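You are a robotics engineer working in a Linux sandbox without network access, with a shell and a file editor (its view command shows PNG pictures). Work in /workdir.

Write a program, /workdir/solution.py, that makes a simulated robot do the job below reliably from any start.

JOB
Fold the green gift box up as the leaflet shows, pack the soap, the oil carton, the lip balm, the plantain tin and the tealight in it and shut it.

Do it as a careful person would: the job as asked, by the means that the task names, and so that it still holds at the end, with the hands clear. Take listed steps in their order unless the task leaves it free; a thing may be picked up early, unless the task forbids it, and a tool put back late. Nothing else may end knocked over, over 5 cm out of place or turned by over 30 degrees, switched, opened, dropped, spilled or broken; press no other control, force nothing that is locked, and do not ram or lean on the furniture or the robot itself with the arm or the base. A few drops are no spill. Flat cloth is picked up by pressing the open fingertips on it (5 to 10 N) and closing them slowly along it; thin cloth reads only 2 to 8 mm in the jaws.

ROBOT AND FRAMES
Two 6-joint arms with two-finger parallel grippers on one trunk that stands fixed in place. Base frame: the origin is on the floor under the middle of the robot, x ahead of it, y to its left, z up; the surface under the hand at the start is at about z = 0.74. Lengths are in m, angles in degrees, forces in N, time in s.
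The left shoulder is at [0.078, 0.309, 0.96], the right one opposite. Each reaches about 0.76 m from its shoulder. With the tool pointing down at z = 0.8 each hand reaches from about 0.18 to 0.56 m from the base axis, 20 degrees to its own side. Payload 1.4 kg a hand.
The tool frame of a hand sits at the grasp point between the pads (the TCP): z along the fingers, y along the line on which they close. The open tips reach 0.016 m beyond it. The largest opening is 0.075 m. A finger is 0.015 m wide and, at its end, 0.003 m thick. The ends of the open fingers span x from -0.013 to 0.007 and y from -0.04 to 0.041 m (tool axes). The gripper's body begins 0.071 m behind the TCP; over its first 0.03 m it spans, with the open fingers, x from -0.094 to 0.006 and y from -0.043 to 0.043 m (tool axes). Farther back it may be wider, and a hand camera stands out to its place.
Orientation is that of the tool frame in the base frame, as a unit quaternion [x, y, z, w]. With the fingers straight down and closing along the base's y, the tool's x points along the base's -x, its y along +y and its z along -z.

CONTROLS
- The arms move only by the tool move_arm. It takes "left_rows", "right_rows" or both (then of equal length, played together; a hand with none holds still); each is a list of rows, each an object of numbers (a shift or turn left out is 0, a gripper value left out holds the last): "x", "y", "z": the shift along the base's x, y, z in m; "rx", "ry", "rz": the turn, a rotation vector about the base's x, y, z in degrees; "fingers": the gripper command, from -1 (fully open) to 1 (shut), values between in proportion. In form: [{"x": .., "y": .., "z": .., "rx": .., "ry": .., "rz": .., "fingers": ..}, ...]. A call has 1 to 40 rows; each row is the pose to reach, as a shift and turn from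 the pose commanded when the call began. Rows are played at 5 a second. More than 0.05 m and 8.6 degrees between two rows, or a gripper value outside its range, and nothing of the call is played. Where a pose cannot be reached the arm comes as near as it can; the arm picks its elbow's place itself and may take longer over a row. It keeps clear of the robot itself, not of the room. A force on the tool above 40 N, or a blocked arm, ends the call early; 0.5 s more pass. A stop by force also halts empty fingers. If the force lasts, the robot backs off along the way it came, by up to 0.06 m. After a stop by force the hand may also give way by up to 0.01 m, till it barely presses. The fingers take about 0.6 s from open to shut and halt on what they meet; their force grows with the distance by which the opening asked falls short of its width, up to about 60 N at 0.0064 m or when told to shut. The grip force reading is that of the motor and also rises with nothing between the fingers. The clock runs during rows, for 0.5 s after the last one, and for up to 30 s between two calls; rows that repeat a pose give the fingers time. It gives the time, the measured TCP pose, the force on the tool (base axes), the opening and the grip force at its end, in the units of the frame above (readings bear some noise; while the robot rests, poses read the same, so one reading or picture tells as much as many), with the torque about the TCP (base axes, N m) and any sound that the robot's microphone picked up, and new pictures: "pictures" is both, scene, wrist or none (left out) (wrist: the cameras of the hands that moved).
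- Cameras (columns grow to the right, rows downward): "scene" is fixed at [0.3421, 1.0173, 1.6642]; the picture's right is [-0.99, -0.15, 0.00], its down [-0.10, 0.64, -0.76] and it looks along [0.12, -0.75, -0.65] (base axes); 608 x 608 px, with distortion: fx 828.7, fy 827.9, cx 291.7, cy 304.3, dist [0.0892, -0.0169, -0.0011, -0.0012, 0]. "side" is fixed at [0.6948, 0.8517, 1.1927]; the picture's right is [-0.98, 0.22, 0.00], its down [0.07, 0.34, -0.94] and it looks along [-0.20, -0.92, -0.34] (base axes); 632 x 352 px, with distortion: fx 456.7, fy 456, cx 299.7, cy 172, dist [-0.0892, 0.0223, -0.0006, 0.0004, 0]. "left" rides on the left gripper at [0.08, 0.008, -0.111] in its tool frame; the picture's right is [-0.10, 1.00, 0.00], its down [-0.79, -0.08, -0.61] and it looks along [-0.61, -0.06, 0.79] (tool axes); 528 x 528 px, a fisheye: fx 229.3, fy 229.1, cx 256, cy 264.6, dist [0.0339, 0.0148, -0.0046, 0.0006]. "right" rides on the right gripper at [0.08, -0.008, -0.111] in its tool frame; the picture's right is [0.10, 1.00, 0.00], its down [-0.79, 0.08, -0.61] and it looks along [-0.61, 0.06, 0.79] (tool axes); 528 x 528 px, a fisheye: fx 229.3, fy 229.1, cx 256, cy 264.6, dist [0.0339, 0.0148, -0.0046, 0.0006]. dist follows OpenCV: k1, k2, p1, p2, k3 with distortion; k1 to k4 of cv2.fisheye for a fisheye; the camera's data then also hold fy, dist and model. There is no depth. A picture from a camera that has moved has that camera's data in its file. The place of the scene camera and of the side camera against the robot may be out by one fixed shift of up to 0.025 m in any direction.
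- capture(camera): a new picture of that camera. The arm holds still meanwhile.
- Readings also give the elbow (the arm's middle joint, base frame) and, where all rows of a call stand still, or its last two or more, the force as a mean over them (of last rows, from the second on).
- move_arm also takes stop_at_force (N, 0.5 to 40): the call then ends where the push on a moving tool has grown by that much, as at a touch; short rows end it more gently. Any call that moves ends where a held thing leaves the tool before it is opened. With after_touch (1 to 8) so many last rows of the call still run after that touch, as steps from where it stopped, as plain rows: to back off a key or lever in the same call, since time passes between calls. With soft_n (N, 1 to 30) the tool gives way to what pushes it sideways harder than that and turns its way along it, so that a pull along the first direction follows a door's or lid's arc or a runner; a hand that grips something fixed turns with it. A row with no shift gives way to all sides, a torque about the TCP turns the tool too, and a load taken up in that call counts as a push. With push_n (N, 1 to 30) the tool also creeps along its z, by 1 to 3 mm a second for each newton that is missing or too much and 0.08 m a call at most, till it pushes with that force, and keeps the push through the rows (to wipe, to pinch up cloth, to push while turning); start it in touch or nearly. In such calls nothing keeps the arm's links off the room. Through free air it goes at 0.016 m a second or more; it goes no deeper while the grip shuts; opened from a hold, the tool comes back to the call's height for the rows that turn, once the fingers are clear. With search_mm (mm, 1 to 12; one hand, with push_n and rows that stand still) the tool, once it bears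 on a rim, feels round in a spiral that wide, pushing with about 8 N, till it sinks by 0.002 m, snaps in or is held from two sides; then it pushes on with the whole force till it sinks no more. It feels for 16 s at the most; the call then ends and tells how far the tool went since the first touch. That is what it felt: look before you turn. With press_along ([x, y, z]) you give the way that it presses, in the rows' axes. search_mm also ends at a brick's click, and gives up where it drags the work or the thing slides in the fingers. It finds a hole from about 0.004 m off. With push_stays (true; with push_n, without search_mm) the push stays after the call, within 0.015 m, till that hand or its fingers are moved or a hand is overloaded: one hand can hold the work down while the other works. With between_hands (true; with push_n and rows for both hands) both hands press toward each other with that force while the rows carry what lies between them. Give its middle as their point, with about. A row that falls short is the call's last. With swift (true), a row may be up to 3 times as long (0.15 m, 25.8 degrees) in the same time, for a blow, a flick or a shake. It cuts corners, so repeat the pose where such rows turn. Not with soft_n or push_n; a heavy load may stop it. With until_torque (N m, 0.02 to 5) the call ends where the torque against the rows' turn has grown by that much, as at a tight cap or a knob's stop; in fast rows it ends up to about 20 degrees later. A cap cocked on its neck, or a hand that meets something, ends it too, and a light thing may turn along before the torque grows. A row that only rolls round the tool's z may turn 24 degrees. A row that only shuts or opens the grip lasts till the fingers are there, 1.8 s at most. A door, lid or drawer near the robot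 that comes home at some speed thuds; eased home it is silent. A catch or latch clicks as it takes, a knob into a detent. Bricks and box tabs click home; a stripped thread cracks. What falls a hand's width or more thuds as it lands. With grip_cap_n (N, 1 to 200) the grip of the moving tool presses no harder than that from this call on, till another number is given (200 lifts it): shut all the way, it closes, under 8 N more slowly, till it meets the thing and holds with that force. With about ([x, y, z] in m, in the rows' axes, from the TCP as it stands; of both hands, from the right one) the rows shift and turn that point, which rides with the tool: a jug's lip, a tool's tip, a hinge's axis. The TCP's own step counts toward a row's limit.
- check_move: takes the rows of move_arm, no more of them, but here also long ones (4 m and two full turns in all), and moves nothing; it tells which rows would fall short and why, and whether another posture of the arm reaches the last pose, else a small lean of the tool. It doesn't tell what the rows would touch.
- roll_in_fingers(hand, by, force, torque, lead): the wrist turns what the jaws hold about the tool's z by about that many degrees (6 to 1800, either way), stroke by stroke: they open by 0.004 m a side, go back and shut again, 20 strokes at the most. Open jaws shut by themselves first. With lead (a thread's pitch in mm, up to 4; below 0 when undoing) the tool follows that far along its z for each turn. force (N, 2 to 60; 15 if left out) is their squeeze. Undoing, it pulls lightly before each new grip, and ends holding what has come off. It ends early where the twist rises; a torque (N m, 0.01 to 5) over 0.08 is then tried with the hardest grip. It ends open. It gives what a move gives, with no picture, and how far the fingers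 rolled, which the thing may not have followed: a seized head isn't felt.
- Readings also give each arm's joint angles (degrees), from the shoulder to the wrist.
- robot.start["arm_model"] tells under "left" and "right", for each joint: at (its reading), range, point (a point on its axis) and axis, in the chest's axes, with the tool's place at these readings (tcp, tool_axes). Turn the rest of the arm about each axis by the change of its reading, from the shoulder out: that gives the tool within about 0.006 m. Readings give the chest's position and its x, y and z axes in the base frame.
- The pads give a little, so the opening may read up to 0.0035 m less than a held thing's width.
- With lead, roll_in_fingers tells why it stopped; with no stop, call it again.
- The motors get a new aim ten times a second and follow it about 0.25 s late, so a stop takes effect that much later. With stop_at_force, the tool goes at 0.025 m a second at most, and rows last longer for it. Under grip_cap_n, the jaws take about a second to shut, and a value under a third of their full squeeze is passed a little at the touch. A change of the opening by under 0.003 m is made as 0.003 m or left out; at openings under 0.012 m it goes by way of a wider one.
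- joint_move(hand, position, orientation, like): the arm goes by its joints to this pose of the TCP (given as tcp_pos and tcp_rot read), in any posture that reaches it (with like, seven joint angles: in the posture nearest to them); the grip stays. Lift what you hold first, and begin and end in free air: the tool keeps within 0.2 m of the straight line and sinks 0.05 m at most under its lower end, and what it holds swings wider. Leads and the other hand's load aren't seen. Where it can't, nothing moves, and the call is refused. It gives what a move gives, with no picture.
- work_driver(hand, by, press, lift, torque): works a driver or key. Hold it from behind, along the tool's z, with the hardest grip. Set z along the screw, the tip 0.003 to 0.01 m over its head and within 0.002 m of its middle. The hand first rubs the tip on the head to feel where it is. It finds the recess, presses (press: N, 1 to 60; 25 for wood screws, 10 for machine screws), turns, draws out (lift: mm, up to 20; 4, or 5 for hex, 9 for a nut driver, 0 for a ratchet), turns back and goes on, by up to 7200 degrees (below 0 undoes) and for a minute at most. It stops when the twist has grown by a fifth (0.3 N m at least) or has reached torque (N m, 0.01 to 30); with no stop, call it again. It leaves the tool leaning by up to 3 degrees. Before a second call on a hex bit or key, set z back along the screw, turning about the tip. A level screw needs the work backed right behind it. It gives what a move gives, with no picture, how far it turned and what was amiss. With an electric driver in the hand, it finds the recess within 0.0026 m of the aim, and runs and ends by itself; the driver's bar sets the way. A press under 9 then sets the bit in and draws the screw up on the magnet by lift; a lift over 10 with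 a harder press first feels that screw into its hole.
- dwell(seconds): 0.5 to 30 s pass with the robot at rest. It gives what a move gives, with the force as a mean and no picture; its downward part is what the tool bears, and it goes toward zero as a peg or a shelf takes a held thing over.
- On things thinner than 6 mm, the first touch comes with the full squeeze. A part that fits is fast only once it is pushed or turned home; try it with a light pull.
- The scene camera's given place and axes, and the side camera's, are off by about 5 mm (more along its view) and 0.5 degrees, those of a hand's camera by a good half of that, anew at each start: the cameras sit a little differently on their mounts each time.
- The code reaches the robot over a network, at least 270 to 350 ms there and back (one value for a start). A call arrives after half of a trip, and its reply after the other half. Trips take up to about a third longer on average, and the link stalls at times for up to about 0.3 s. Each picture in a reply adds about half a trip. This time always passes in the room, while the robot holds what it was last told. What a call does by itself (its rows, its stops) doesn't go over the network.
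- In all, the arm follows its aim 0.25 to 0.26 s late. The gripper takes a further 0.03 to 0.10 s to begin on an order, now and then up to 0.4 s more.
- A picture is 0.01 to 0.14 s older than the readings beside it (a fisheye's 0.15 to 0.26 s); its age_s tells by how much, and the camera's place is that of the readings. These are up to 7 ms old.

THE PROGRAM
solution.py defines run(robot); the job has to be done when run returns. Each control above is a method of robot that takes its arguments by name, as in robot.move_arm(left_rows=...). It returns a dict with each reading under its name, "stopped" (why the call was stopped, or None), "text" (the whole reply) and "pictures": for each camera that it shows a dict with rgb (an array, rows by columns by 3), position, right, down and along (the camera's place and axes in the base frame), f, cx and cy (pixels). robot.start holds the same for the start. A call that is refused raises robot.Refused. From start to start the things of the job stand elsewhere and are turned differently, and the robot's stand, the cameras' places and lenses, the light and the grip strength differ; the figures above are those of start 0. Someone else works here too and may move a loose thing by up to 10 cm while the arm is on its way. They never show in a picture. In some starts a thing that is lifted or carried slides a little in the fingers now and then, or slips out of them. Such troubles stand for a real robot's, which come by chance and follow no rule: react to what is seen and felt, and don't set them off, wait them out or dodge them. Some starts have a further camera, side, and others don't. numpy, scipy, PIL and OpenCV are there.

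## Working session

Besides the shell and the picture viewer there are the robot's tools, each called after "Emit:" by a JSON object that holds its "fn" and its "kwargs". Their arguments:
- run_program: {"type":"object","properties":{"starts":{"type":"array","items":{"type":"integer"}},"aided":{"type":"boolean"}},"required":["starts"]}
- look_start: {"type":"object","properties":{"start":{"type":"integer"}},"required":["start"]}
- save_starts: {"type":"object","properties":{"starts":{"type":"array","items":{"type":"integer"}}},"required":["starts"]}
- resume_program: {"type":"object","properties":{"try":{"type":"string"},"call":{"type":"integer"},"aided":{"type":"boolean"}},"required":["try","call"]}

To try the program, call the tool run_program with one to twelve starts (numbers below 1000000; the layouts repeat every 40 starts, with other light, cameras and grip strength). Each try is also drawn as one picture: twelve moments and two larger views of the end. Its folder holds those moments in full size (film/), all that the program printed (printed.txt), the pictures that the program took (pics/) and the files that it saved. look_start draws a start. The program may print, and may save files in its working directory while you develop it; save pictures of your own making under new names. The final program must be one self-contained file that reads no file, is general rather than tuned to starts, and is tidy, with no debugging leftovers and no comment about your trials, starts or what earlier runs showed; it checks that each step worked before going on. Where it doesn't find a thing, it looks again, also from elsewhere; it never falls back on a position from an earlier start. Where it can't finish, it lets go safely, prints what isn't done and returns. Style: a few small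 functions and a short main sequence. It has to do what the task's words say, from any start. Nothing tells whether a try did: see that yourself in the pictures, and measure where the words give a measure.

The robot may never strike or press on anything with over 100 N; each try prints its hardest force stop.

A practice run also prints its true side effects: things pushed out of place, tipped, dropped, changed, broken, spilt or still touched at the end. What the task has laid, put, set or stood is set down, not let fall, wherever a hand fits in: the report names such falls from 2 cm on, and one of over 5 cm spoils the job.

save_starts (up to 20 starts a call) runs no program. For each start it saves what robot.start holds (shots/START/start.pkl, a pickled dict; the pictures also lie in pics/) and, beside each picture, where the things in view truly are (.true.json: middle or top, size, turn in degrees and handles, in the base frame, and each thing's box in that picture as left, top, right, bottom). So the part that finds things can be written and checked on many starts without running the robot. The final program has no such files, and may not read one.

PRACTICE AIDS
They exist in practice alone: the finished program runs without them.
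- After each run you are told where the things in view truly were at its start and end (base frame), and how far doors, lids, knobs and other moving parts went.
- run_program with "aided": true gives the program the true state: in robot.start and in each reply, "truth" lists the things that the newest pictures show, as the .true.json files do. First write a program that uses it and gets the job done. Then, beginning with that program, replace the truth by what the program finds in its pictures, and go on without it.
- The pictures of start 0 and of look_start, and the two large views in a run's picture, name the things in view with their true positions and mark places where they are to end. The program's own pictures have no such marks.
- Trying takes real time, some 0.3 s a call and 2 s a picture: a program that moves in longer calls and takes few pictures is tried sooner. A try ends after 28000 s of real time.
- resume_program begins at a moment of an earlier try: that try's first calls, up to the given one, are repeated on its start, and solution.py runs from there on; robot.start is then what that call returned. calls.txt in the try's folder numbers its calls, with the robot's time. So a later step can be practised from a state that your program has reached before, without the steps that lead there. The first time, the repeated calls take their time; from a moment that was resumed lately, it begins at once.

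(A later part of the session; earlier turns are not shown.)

```bash
cd /workdir && cat box.py plan.py work.py finger.py
```

```text
import numpy as np, cv2
from scipy.ndimage import map_coordinates
from kin import *
from cam import camT, proj, proj_c
CARD=0.0028; TABLE=0.74
def _both(half): return half+[(-u,v) for u,v in half[::-1]]
# name: parent, point on crease, crease axis, outline (mm in the flat blank)
PANELS={'floor':(None,(0,0),(1,0),_both([(101.5,66.5),(101.5,-66.5)])),
 'front':('floor',(0,66.5),(1,0),_both([(100.3,115.5),(100.3,66.5)])),
 'top':('front',(0,115.5),(1,0),_both([(97.5,122.4),(97.5,115.5)])),
 'inner':('top',(0,122.4),(1,0),_both([(37,169.5),(38,172.5),(71,172.5),(72,169.5),(94.6,169.5),(97.5,122.4)])),
 'back':('floor',(0,-66.5),(-1,0),_both([(100.3,-66.5),(100.3,-115.7)])),
 'lid':('back',(0,-115.7),(-1,0),_both([(97,-115.7),(97,-238.6)])),
 'flap':('lid',(0,-238.6),(-1,0),_both([(90.5,-238.6),(79.8,-276)]))}
for g,n in ((1,'+'),(-1,'-')):
    m=lambda pts:[(g*u,v) for u,v in pts][::g]
    PANELS['side'+n]=('floor',(g*101.5,0),(0,-g),m([(101.5,63.2),(149.1,63.2),(149.1,-63.2),(101.5,-63.2)]))
    PANELS['fear'+n]=('side'+n,(0,63.2),(1,0),m([(103,123.3),(137.7,123.3),(147.3,103),(147.4,63.2),(103,63.2)]))
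    PANELS['bear'+n]=('side'+n,(0,-63.2),(-1,0),m([(103,-63.2),(147.4,-63.2),(147.3,-97),(138,-117.1),(103,-117.1)]))
    PANELS['wing'+n]=('lid',(g*97,0),(0,-g),m([(97,-119.8),(110.6,-125.8),(120.8,-136.4),(130.4,-151.7),(136.9,-167),(136.9,-213),(97,-229)]))
NAMES=list(PANELS)
TRUE={'front wall':'front','wall top':'top','inner wall':'inner','back wall':'back','lid':'lid','lid flap':'flap'}
for s,n in (('left','+'),('right','-')): TRUE.update({s+' side':'side'+n,s+' front ear':'fear'+n,s+' back ear':'bear'+n,s+' lid wing':'wing'+n})
def panel_poses(ang):
    out={'floor':np.eye(4)}
    for n,(par,p,a,_) in PANELS.items():
        if par:
            t=ang.get(n,0.); R=Rx(t*a[0]) if a[0] else Ry(t*a[1]); c=np.array([p[0]/1e3,p[1]/1e3,CARD/2])
            out[n]=out[par]@pose(c-R@c,R)
    return out
def _samples(step=4.):
    P,N,I=[],[],[]
    for k,(_,_,_,poly) in enumerate(PANELS.values()):
        poly=np.array(poly,float)
        for a,b in zip(poly,np.roll(poly,-1,0)):
            l=np.linalg.norm(b-a); m=int(l/step) if l>8 else 0
            for s in (np.arange(m)+.5)/max(m,1): P.append([*(a+s*(b-a))/1e3,0]); N.append([(a-b)[1]/l,(b-a)[0]/l,0]); I.append(k)
    return np.array(P),np.array(N),np.array(I)
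EP,EN,EI=_samples()
def place(Ts,I,P): return np.einsum('nij,nj->ni',Ts[I,:3,:3],P)+Ts[I,:3,3]
def stack(C,ang):
    pp=panel_poses(ang); return C@np.array([pp[n] for n in NAMES])
def hidden(Ts,X,skip=None):
    """points X (camera frame) that some panel hides; panels in Ts are given in the camera frame"""
    out=np.zeros(len(X),bool)
    for k,n in enumerate(NAMES):
        Ti=np.linalg.inv(Ts[k]); o=Ti[:3,3]; d=X@Ti[:3,:3].T
        t=(CARD/2-o[2])/np.where(abs(d[:,2])<1e-9,1e-9,d[:,2]); q=(o[:2]+t[:,None]*d[:,:2])*1e3
        poly=cv2.convexHull(np.float32(PANELS[n][3]),clockwise=False)[:,0]; e=np.roll(poly,-1,0)-poly
        ins=((e[:,0]*(q[:,None,1]-poly[:,1])-e[:,1]*(q[:,None,0]-poly[:,0]))>=0).all(1)&(t>0)&(t<1)
        out|=ins if skip is None else ins&(skip!=k)
    return out
def rim(c,Ts,outline=True):
    """model edge points on the silhouette: panel coords, panel index, pixel, outward normal"""
    X=place(Ts,EI,EP); up=Ts[EI,:3,2]; Nw=np.einsum('nij,nj->ni',Ts[EI,:3,:3],EN)
    top=((X*Nw).sum(1)*(X*up).sum(1))<0
    P=EP+top[:,None]*[0,0,CARD]; X=place(Ts,EI,P); uv=proj_c(c,X)
    tn=proj_c(c,X+np.cross(up,Nw)*1e-4)-uv; n=np.c_[tn[:,1],-tn[:,0]]; n/=np.linalg.norm(n,axis=1)[:,None]+1e-12
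    side=np.cross(np.cross(up,Nw),X); side/=np.linalg.norm(side,axis=1)[:,None]
    side*=np.sign((side*(Nw+np.where(top,1,-1)[:,None]*up)).sum(1))[:,None]
    n*=np.sign(((proj_c(c,X+side*1e-4)-uv)*n).sum(1))[:,None]
    h,w=c['rgb'].shape[:2]; r=np.linalg.norm(X,axis=1)
    ok=(uv>5).all(1)&(uv[:,0]<w-5)&(uv[:,1]<h-5)&(X[:,2]>0.42*r)
    off=side*(3.5*r/c['f'])[:,None]
    ok&=~hidden(Ts,(X+off)*9)&~hidden(Ts,(X+off*.4)*9) if outline else ~hidden(Ts,X*.985,EI)
    return P[ok],EI[ok],uv[ok],n[ok]
def prep(c):
    if 'green' not in c:
        f=cv2.GaussianBlur(c['rgb'].astype(np.float32),(0,0),0.7)
        c['green']=(f[...,1]-f[...,0])/(f[...,1]+f[...,0]+20); c['value']=f.max(-1)
    return c
def edges(c,uv,n,R):
    s=np.arange(-R-2.5,R+2.6,.5); Q=uv[:,None]+s[None,:,None]*n[:,None]
    G,V=(map_coordinates(c[k],[Q[...,1],Q[...,0]],order=1) for k in ('green','value'))
    cr=(G[:,4:-6]>0.02)&(G[:,5:-5]<=0.02)&(G[:,10:]<-0.05)&(G[:,:-10]>0.08)&(V[:,10:]>45)
    k=np.argmin(np.where(cr,abs(s[4:-6]),999),1); i=np.arange(len(k)); ok=cr[i,k]; k=k+4
    return ok,uv+(s[k]+.5*(G[i,k]-0.02)/(G[i,k]-G[i,k+1]+1e-9))[:,None]*n
def fit(views,x0,cov,radii=(20,12,7,4,3,2)):
    """views: (picture, function from the parameters to the panels' poses in its camera frame)"""
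    x=x0.copy(); W=np.linalg.inv(cov); sd=np.sqrt(np.diag(cov))
    for R in radii:
        obs=[]
        for c,f in views:
            P,I,uv,n=rim(prep(c),f(x)); ok,E=edges(c,uv,n,R); obs.append((c,f,P[ok],I[ok],E[ok],n[ok],len(ok)))
        res=lambda x:np.concatenate([((proj_c(c,place(f(x),I,P))-E)*n).sum(1) for c,f,P,I,E,n,_ in obs])
        r=res(x); J=np.array([(res(x+np.eye(len(x))[k]*sd[k]*1e-3)-r)/(sd[k]*1e-3) for k in range(len(x))]).T
        dx=np.zeros(len(x)); sc=max(R/4,.5)
        for _ in range(5):
            w=1/(1+((r+J@dx)/sc)**2)/(3*sc)**2; H=J.T@(J*w[:,None])+W
            dx=-np.linalg.solve(H,J.T@(w*r)+W@(x-x0))
        x=x+dx
    r=res(x)
    return x,np.linalg.inv(H),int((abs(r)<1).sum()),sum(o[-1] for o in obs)
def draw(c,Ts,scale=1):
    im=cv2.resize(c['rgb'][:,:,::-1],None,fx=scale,fy=scale,interpolation=cv2.INTER_CUBIC)
    for o,col in ((False,(255,0,255)),(True,(0,0,255))):
        for p in rim(c,Ts,o)[2]: cv2.circle(im,tuple(np.round(((p+.5)*scale-.5)*8).astype(int).tolist()),6,col,-1,cv2.LINE_AA,3)
    return im
from lib import *
import itertools
OTHER={'left':'right','right':'left'}
def sind(a): return np.sin(np.radians(a))
def cosd(a): return np.cos(np.radians(a))
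def hand_points(w):
    """corners of the fingers' bases, the body and the camera, in the tool frame"""
    return np.array([[x,g*(w*500+26),-55] for g in (1,-1) for x in (6,-88)]+[[x,y,-71] for x in (-94,6) for y in (-43,43)]+[[100,0,-100]])/1e3
BALLS=[(1,(0,0,.13),.045),(2,(.03,0,.04),.05),(2,(.11,0,.06),.04),(2,(.18,0,.06),.04),(3,(0,0,0),.065),(3,(0,0,-.037),.065),(4,(0,0,0),.065),
       (5,(-.044,0,-.11),.035),(5,(-.07,.025,-.07),.025),(5,(-.07,-.025,-.07),.025),(5,(-.015,.025,-.07),.025),(5,(-.015,-.025,-.07),.025),(5,(.03,0,-.12),.015),(5,(.08,0,-.115),.025)]
def balls(h,q,w):
    F=frames(h,q); B=BALLS+[(5,(x,g*(w/2+t),z),t) for g in (1,-1) for x,z,t in ((-.003,.008,.006),(-.012,-.018,.012),(-.012,-.045,.016),(-.06,-.045,.016))]
    return np.array([[*(F[k][:3,:3]@p+F[k][:3,3]),r] for k,p,r in B])
def apart(A,B): return (np.linalg.norm(A[:,None,:3]-B[:,:3],axis=2)-A[:,3:]-B[:,3]).min()*1e3
def room(h,T,w):
    """the least margin of a pose (degrees to a joint's end, mm to the table or the trunk), and the arm's shape"""
    q,m=ik(h,T)
    if m<0: return m,None
    P=hand_points(w)@T[:3,:3].T+T[:3,3]; S=balls(h,q,w); hi=S[4:][S[4:,2]>0.83]
    return min(m*2,(P[:,2].min()-TABLE-0.005)*1e3,(hi[:,0]-hi[:,3]-0.145).min()*1e3),S
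def sweep(h,ways):
    m,Ss=99,[]
    for T,w,_ in ways:
        r,S=room(h,T,w); m=min(m,r)
        if S is None: return m,None
        Ss.append(S)
    return m,np.vstack(Ss)
def toward(h,p,tilt,turn=0,roll=0):
    """tool rotation that points down and, by tilt, away from the arm's shoulder"""
    a=np.degrees(np.arctan2(*(np.array(p[:2])-SH[h][:2])[::-1]))
    return Rz(a+turn)@Ry(-tilt)@Rz(roll)@D
def tip_way(p,R,w,F=0,tip=(-0.002,0,TIP)): return Way(pose(p-R@tip,R),w,F,tip)
def holds(h,B,spots):
    out=[]
    for s,tilt,turn,roll in itertools.product(spots,(15,30,42),(-35,0,35),(-60,0,60)):
        p=(B@[*s,CARD,1])[:3]; R=toward(h,p,tilt,turn,roll); m,S=sweep(h,[tip_way(p,R,0)])
        if m>5: out.append((m,S,(s,R),tilt*.05+abs(roll)*.02+abs(turn)*.02))
    return out
def pair(B,works,spots,enough=25):
    """works: (hand, key poses, cost, label). Gives the best of them with a place for the other hand to hold"""
    best=(-999,); H={}; W=[]
    for h,ways,cost,label in works:
        m,S=sweep(h,ways)
        if m>0: W.append((min(m,enough)-cost,m,S,h,cost,label))
    for top,m,S,h,cost,label in sorted(W,key=lambda x:-x[0]):
        if top<=best[0]: break
        if h not in H: H[h]=holds(OTHER[h],B,spots)
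        for mh,Sh,hold,ch in H[h]:
            g=apart(S,Sh); s=min(m,mh,g,enough)-cost-ch
            if s>best[0]: best=(s,h,label,hold,(round(m),round(mh),round(g)))
    return best
def frame(head,cs,beta,phi): return Rz(head)@Ry(-phi)@Rx(beta)@Rz(90*cs)@D
def pusher(B,mid,head,cs,beta,gamma=5):
    out=Rz(head)@[1,0,0]
    def A(x,z,w,N=0,H=0,g=gamma):
        R=frame(head,cs,beta,-g); tip=R.T@(Rz(head)@Ry(g)@[w/2,0,0])+[-0.002,0,TIP]
        return tip_way((B@[*(np.array([*mid,z])+out*x),1])[:3],B[:3,:3]@R,w,B[:3,:3]@(-H*out-[0,0,N]),tip)
    return A
def fold_works(B,mid,head,L,span):
    for h,cs,beta,o in itertools.product(HANDS,(1,-1),range(-40,41,10),(-span,0,span)):
        if beta*cs>-25:
            m=np.array(mid)+(Rz(head)@[0,o,0])[:2]; A=pusher(B,m,head,cs,beta)
            yield h,[A(L+.01,0,.075),A(L+.01,.04,.075),A(-.03,.012,.035)],abs(beta)*.1+abs(o)*60,(m,cs,beta)
FLOOR=[(u,v) for u in (-.04,0,.04) for v in (-.05,.05)]
if __name__=='__main__':
    import sys,time; sys.path.insert(0,'/tmp')
    from lay import L as LAY
    for s,T in enumerate(LAY):
        b=T['green gift box']; B=pose([*b['centre'][:2],.74],Rz(b['yaw']-180)); t=time.time(); o=[]
        for mid,head,L,span,spots in (((-.1015,0),180,.0476,.04,FLOOR),((.1015,0),0,.0476,.04,FLOOR),((0,-.2386),-90,.0374,.06,[(u,-.135) for u in (-.07,0,.07)])):
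            r=pair(B,fold_works(B,mid,head,L,span),spots)
            o.append('%4d'%r[0]+(' %s%+d b%3d %-15s'%(r[1][0],*r[2][1:],str(r[4]).replace(' ','')) if len(r)>1 else ' '*25))
        print('%2d %.2f %5.2f %3d'%(s,*b['centre'][:2],b['yaw']%360-180),*o,'%.1f'%(time.time()-t))
from plan import *
import os
START=int(os.getcwd().split('start')[-1]) if 'start' in os.getcwd() else 0
def tips(b,h):
    w=b.r[h+'_width']; return [b.tip(h,(-0.002,g*w/2,TIP)) for g in (1,-1)]
def tell(b,h,tag):
    A,C=tips(b,h); say(b.n,'t%d'%b.r['time'],tag,h[0],A,C if b.r[h+'_width']>.004 else '','F',np.round(b.r[h+'_ft_force']),b.box['centre'][:2],b.box['yaw'],b.box['tilt'],' '.join('%s=%d'%(k,round(v)) for k,v in b.ang.items() if abs(v)>0.7))
def see(b,h): b.look(h,b.r['pictures'][h])
def home(h):
    g=1 if h=='left' else -1
    return pose([0.28,g*0.45,0.96],Rz(g*30)@D)
def lowest(T,w): return (np.r_[hand_points(w),[[0,w/2,TIP],[0,-w/2,TIP]]]@T[2,:3]+T[2,3]).min()-TABLE
def raised(T,w,safe): return pose([0,0,max(0,safe-lowest(T,w))])@T
def route(h,A,Z,w,safe):
    """poses from A to Z by the joints, lifted over the box"""
    qa,qz=(ik(h,raised(T,w,safe))[0] for T in (A,Z)); n=int(abs(qa-qz).max()/5)+2
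    return [raised(fk(h,qa+t*(qz-qa)),w,safe) for t in np.linspace(0,1,n)]+[Z]
def travel(b,h,way,safe=0.07,**kw):
    w=max(way[1],b.w[h]); P=route(h,b.goal[h],way[0],w,safe); o=OTHER[h]
    S=balls(o,ik(o,b.goal[o])[0],b.w[o]); g=min(apart(balls(h,ik(h,T)[0],w),S) for T in P)
    if g<8: say('travel gap',h,round(g))
    b.run(h,Way(P[0],b.w[h]),*[Way(T,way[1]) for T in P[1:]],step=0.045,turn=8,**kw)
def park(b,h,safe=.07): travel(b,h,Way(home(h),0.075),safe,hold=0)
def hold(b,h,spot,N=15,safe=.07,w=0):
    s,R=spot; p=(b.B@[*s,CARD,1])[:3]; A=lambda z,N=0:tip_way(p+[0,0,z],R,w,N)
    travel(b,h,A(safe),safe,hold=2,pic='wrist'); see(b,h)
    b.run(h,A(.03),A(.02),A(.012),A(.007),A(.003),A(0),A(0,2),A(0,5),A(0,9),A(0,N),hold=0); tell(b,h,'hold')
def release(b,h,safe=.07):
    T,w=b.goal[h],b.w[h]
    b.run(h,*[Way(pose([0,0,z])@T,w) for z in (0,.005,.012,.025,safe)],hold=0)
def flip(b,h,label,head,L,top=160,H=8,safe=.07,dbg=False):
    mid,cs,beta=label; B=b.B.copy(); A=pusher(B,mid,head,cs,beta); W=.06
    travel(b,h,A(L+.01,.035,W),safe,hold=2,pic='wrist'); see(b,h); A=pusher(b.B.copy(),mid,head,cs,beta)
    b.run(h,A(L+.008,.008,W),step=.008,hold=0); b.settle(h,2)
    b.run(h,A(L+.008,.004,W),A(L+.008,0,W),A(L+.008,0,W,3),A(L+.008,0,W,6),*[A(x,0,W,6) for x in (L+.005,L+.002)],A(L,0,W,6,1),A(L,0,W,6,H/2),A(L,0,W,6,H),A(L,0,W,3,H),hold=1); tell(b,h,'edge')
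    def arc(th):
        under=np.interp(th,[35,90],[0,.017]); f=np.interp(th,[25,50],[1,0])
        if th<=90: return A(L*cosd(th)+.0014*sind(th),L*sind(th)-under,W,-1.5*f*min(1,th/6),H*f)
        r=L-.017; return A(r*cosd(th)+.0014*sind(th),r*sind(th)+.0014*(1-cosd(th)),np.interp(th,[90,120],[W,.035]))
    ths=[0,2,4,6,9,12,16,20,25,30,35,40,45,52,60,70,80,90,*np.linspace(100,top,7)]
    for part in ([ths[:6],ths[6:10],ths[10:14],ths[14:]] if dbg else [ths]):
        b.run(h,*map(arc,part),hold=1); tell(b,h,'arc%d'%part[-1])
    b.run(h,*map(arc,np.linspace(top,90,6)),A(.012,L-.012,.04),A(.015,L+.02,.04),hold=2,pic='wrist'); tell(b,h,'up')
def fold(b,mid,head,L,span,spots,top=160,**kw):
    r=pair(b.B,fold_works(b.B,mid,head,L,span),spots); _,h,label,spot,m=r; say('plan',h,label,spot[0],m)
    o=OTHER[h]; park(b,h); hold(b,o,spot,22); flip(b,h,label,head,L,top,**kw); park(b,h); release(b,o); park(b,o)
def anchor(B,mid,head,cs,beta):
    """ways with the inner fingertip d inside the crease, the tool leaning inward about it by phi"""
    out=Rz(head)@[1,0,0]
    def A(d,phi,w,N=0,z=CARD,shut=False):
        R=frame(head,cs,beta,phi); tip=R.T@(Rz(head)@Ry(-phi)@[-w/2-.0012,0,0])+[-0.002,0,TIP]
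        T,_,F=tip_way((B@[*(np.array([*mid,z])-out*(d+.0012)),1])[:3],B[:3,:3]@R,w,N,tip)
        return T,0 if shut else w,F
    return A
CREASES={'side-':((-.1015,0),180,.0476,.04),'side+':((.1015,0),0,.0476,.04),'wing-':((-.097,-.19),180,.04,.008),'wing+':((.097,-.19),0,.04,.008),
 'flap':((0,-.2386),-90,.0374,.06),'inner':((0,.1224),90,.0471,.02)}
def best_stroke(B,name,lean=45):
    mid,head,L,span=CREASES[name]; best=(-999,)
    for h,cs,beta,o in itertools.product(HANDS,(1,-1),range(-40,41,10),(-span,0,span)):
        if beta*cs>-25:
            m=np.array(mid)+(Rz(head)@[0,o,0])[:2]; A=anchor(B,m,head,cs,beta)
            r=sweep(h,[A(.012,-4,.07),A(.012,-4,.07,z=.05),A(.012,lean,.06),A(.03,lean,.02)])[0]; s=min(r,35)-abs(beta)*.15-abs(o)*60
            if s>best[0]: best=(s,h,m,cs,beta,r)
    return best
def standing(B,ang,skip=()):
    """points on the edges of the panels that are off the table, as small balls"""
    P=place(stack(B,ang),EI,EP); ok=(P[:,2]>TABLE+.008)&~np.isin(EI,[NAMES.index(n) for n in skip])
    return np.r_[np.c_[P[ok][::2],np.full(ok.sum(),.002)[::2]],[[9,9,9,0]]]
def best_stroke(B,ang,name,lean=45):
    mid,head,L,span=CREASES[name]; best=(-999,); O=standing(B,ang,[name,'fear'+name[-1],'bear'+name[-1]] if 'side' in name else [name])
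    for h,cs,beta,o in itertools.product(HANDS,(1,-1),range(-40,41,10),(-span,-span/2,0,span/2,span) if span>.03 else (-span,0,span)):
        if beta*cs>-25:
            m=np.array(mid)+(Rz(head)@[0,o,0])[:2]; A=anchor(B,m,head,cs,beta)
            r,S=sweep(h,[A(.012,-4,.07),A(.012,-4,.07,z=.05),A(.012,lean,.06),A(.04,35,.02)])
            if r>0: r=min(r,apart(S,O)+15)
            s=min(r,35)-abs(beta)*.15-abs(o)*60
            if s>best[0]: best=(s,h,m,cs,beta,r)
    return best
def gap_at(d,L,phi,top):
    """opening at which the outer fingertip has folded the panel to top, or the panel's edge is near the inner finger"""
    while -L*cosd(top)>d+(L*sind(top)-.0014)*np.tan(np.radians(phi))-.001: top-=1
    return (d*sind(top)+.0014)/sind(top-phi),top
def crease(b,name,rest=85,top=160,cap=8,d0=.018,N=14,lean=45):
    _,head,L,_=CREASES[name]; _,h,mid,cs,beta,r=best_stroke(b.B,b.ang,name,lean); say('plan',name,h,mid,cs,beta,round(r))
    if r<3: return
    if b.goal[OTHER[h]][2,3]<.93: park(b,OTHER[h])
    travel(b,h,anchor(b.B,mid,head,cs,beta)(.015,0,.07,z=.04),hold=2,pic='wrist')
    for k in range(6):
        see(b,h); th=b.ang[name]; tell(b,h,' rest')
        if th>=rest: return
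        A=anchor(b.B.copy(),mid,head,cs,beta); run=L*cosd(th); d=min(.068-run,L+.002,d0 if th<10 else 1); w=min(d+run+(.007 if th<35 else .012),.075); p0=-4 if th<10 else 0
        b.run(h,A(d,p0,w,z=max(.03,L*sind(th)+.015)),A(d,p0,w,z=.011),step=.012,hold=0,grip_cap_n=200); b.settle(h,1)
        down=[A(d,p0,w,z=.007),A(d,p0,w),*[A(d,p0,w,n) for n in (2,4,7,10,N)]]
        if th<35:
            b.run(h,*down,A(d,p0,w-.0031,N),A(d,p0,w-.0062,N),hold=0); b.w[h]=0
            b.run(h,A(d,p0,d+run,N,shut=True),hold=1,grip_cap_n=cap); tell(b,h,' shut w%.1f g%.1f'%(b.r[h+'_width']*1e3,b.r[h+'_gripper_force']))
            b.run(h,*[A(d,p,d+run,N,shut=True) for p in np.linspace(p0,lean,8)[1:]],turn=8,hold=1); phi=lean; b.w[h]=b.r[h+'_width']
        else:
            phi=35; w1=(d+.002)/cosd(phi); w2,t=gap_at(d,L,phi,top)
            b.run(h,*down,*[A(d,phi*s,w+(w1-w)*s,N) for s in np.linspace(0,1,8)[1:]],*[A(d,phi,x,N) for x in np.linspace(w1,w2,8)[1:]],hold=2)
        tell(b,h,' lean w%.1f g%.1f'%(b.r[h+'_width']*1e3,b.r[h+'_gripper_force']))
        b.run(h,A(d,phi,.075,N),A(d,phi*.5,.075,N*.7),A(d,10,.075,0),A(d,5,.075,z=.012),A(d,0,.075,z=L+.02),turn=8,hold=2,pic='wrist',grip_cap_n=200)
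import numpy as np, cv2
from scipy.ndimage import map_coordinates
from scipy.spatial.transform import Rotation as Rot
from kin import pose
from cam import proj
# outline of a finger as its camera sees it (tool frame, mm; y from the pad's face)
OUT=np.array([[-36,0,-30],[-31.1,0,-22],[-27.3,0,-16],[-23.6,0,-10],[-20.3,0,-5],[-17.1,0,0],[-12.9,0,5],[-7.6,0,11],[-5,.3,15.4],[6,3.6,8],[6,5.1,0],[6,6.9,-10],[6,8.9,-16],[6,11.4,-22],[6,14.8,-30],[6,18.1,-38.]])
def outline(c,M,w,O):
    uv=np.array([proj(c,(O+[0,w*500,0])*[1,g,1]/1e3,M) for g in (1,-1)]); t=np.gradient(uv,axis=1)
    n=np.stack([-t[...,1],t[...,0]],-1)*np.array([-1,1])[:,None,None]
    return uv.reshape(-1,2),(n/np.linalg.norm(n,axis=-1,keepdims=True)).reshape(-1,2)
def mount(c,M,w,O=OUT):
    V=np.log(cv2.GaussianBlur(c['rgb'].astype(np.float32),(0,0),0.7).max(-1)+60); x=np.zeros(6); sd=np.array([3,3,3,.3,.3,.3])
    at=lambda x:M@pose(x[:3]/1e3,Rot.from_rotvec(x[3:],degrees=True).as_matrix())
    for R in (18,12,8,5,3,2,2):
        uv,n=outline(c,at(x),w,O); s=np.arange(-R,R+.01,.1); Q=uv[:,None]+s[:,None]*n[:,None]
        g=lambda d:map_coordinates(V,(Q+d*n[:,None]).T[::-1],order=1).T
        G=g(1)-g(-1); G=G-.5*np.maximum(g(-2)-4.9,0); k=G.argmax(1); r=s[k]; ok=G.max(1)>.15
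        J=np.array([((outline(c,at(x+e*.01),w,O)[0]-uv)*n).sum(1)/.01 for e in np.eye(6)]).T; dx=np.zeros(6)
        for _ in range(6):
            W=ok/(1+((r-J@dx)/max(R/5,.4))**2)/max(R/5,.4)**2
            dx=np.linalg.solve(J.T@(J*W[:,None])+np.diag(1/sd**2),J.T@(W*r)-x/sd**2)
        x=x+dx
    return at(x),x,np.where(ok,r-J@dx,np.nan)
```

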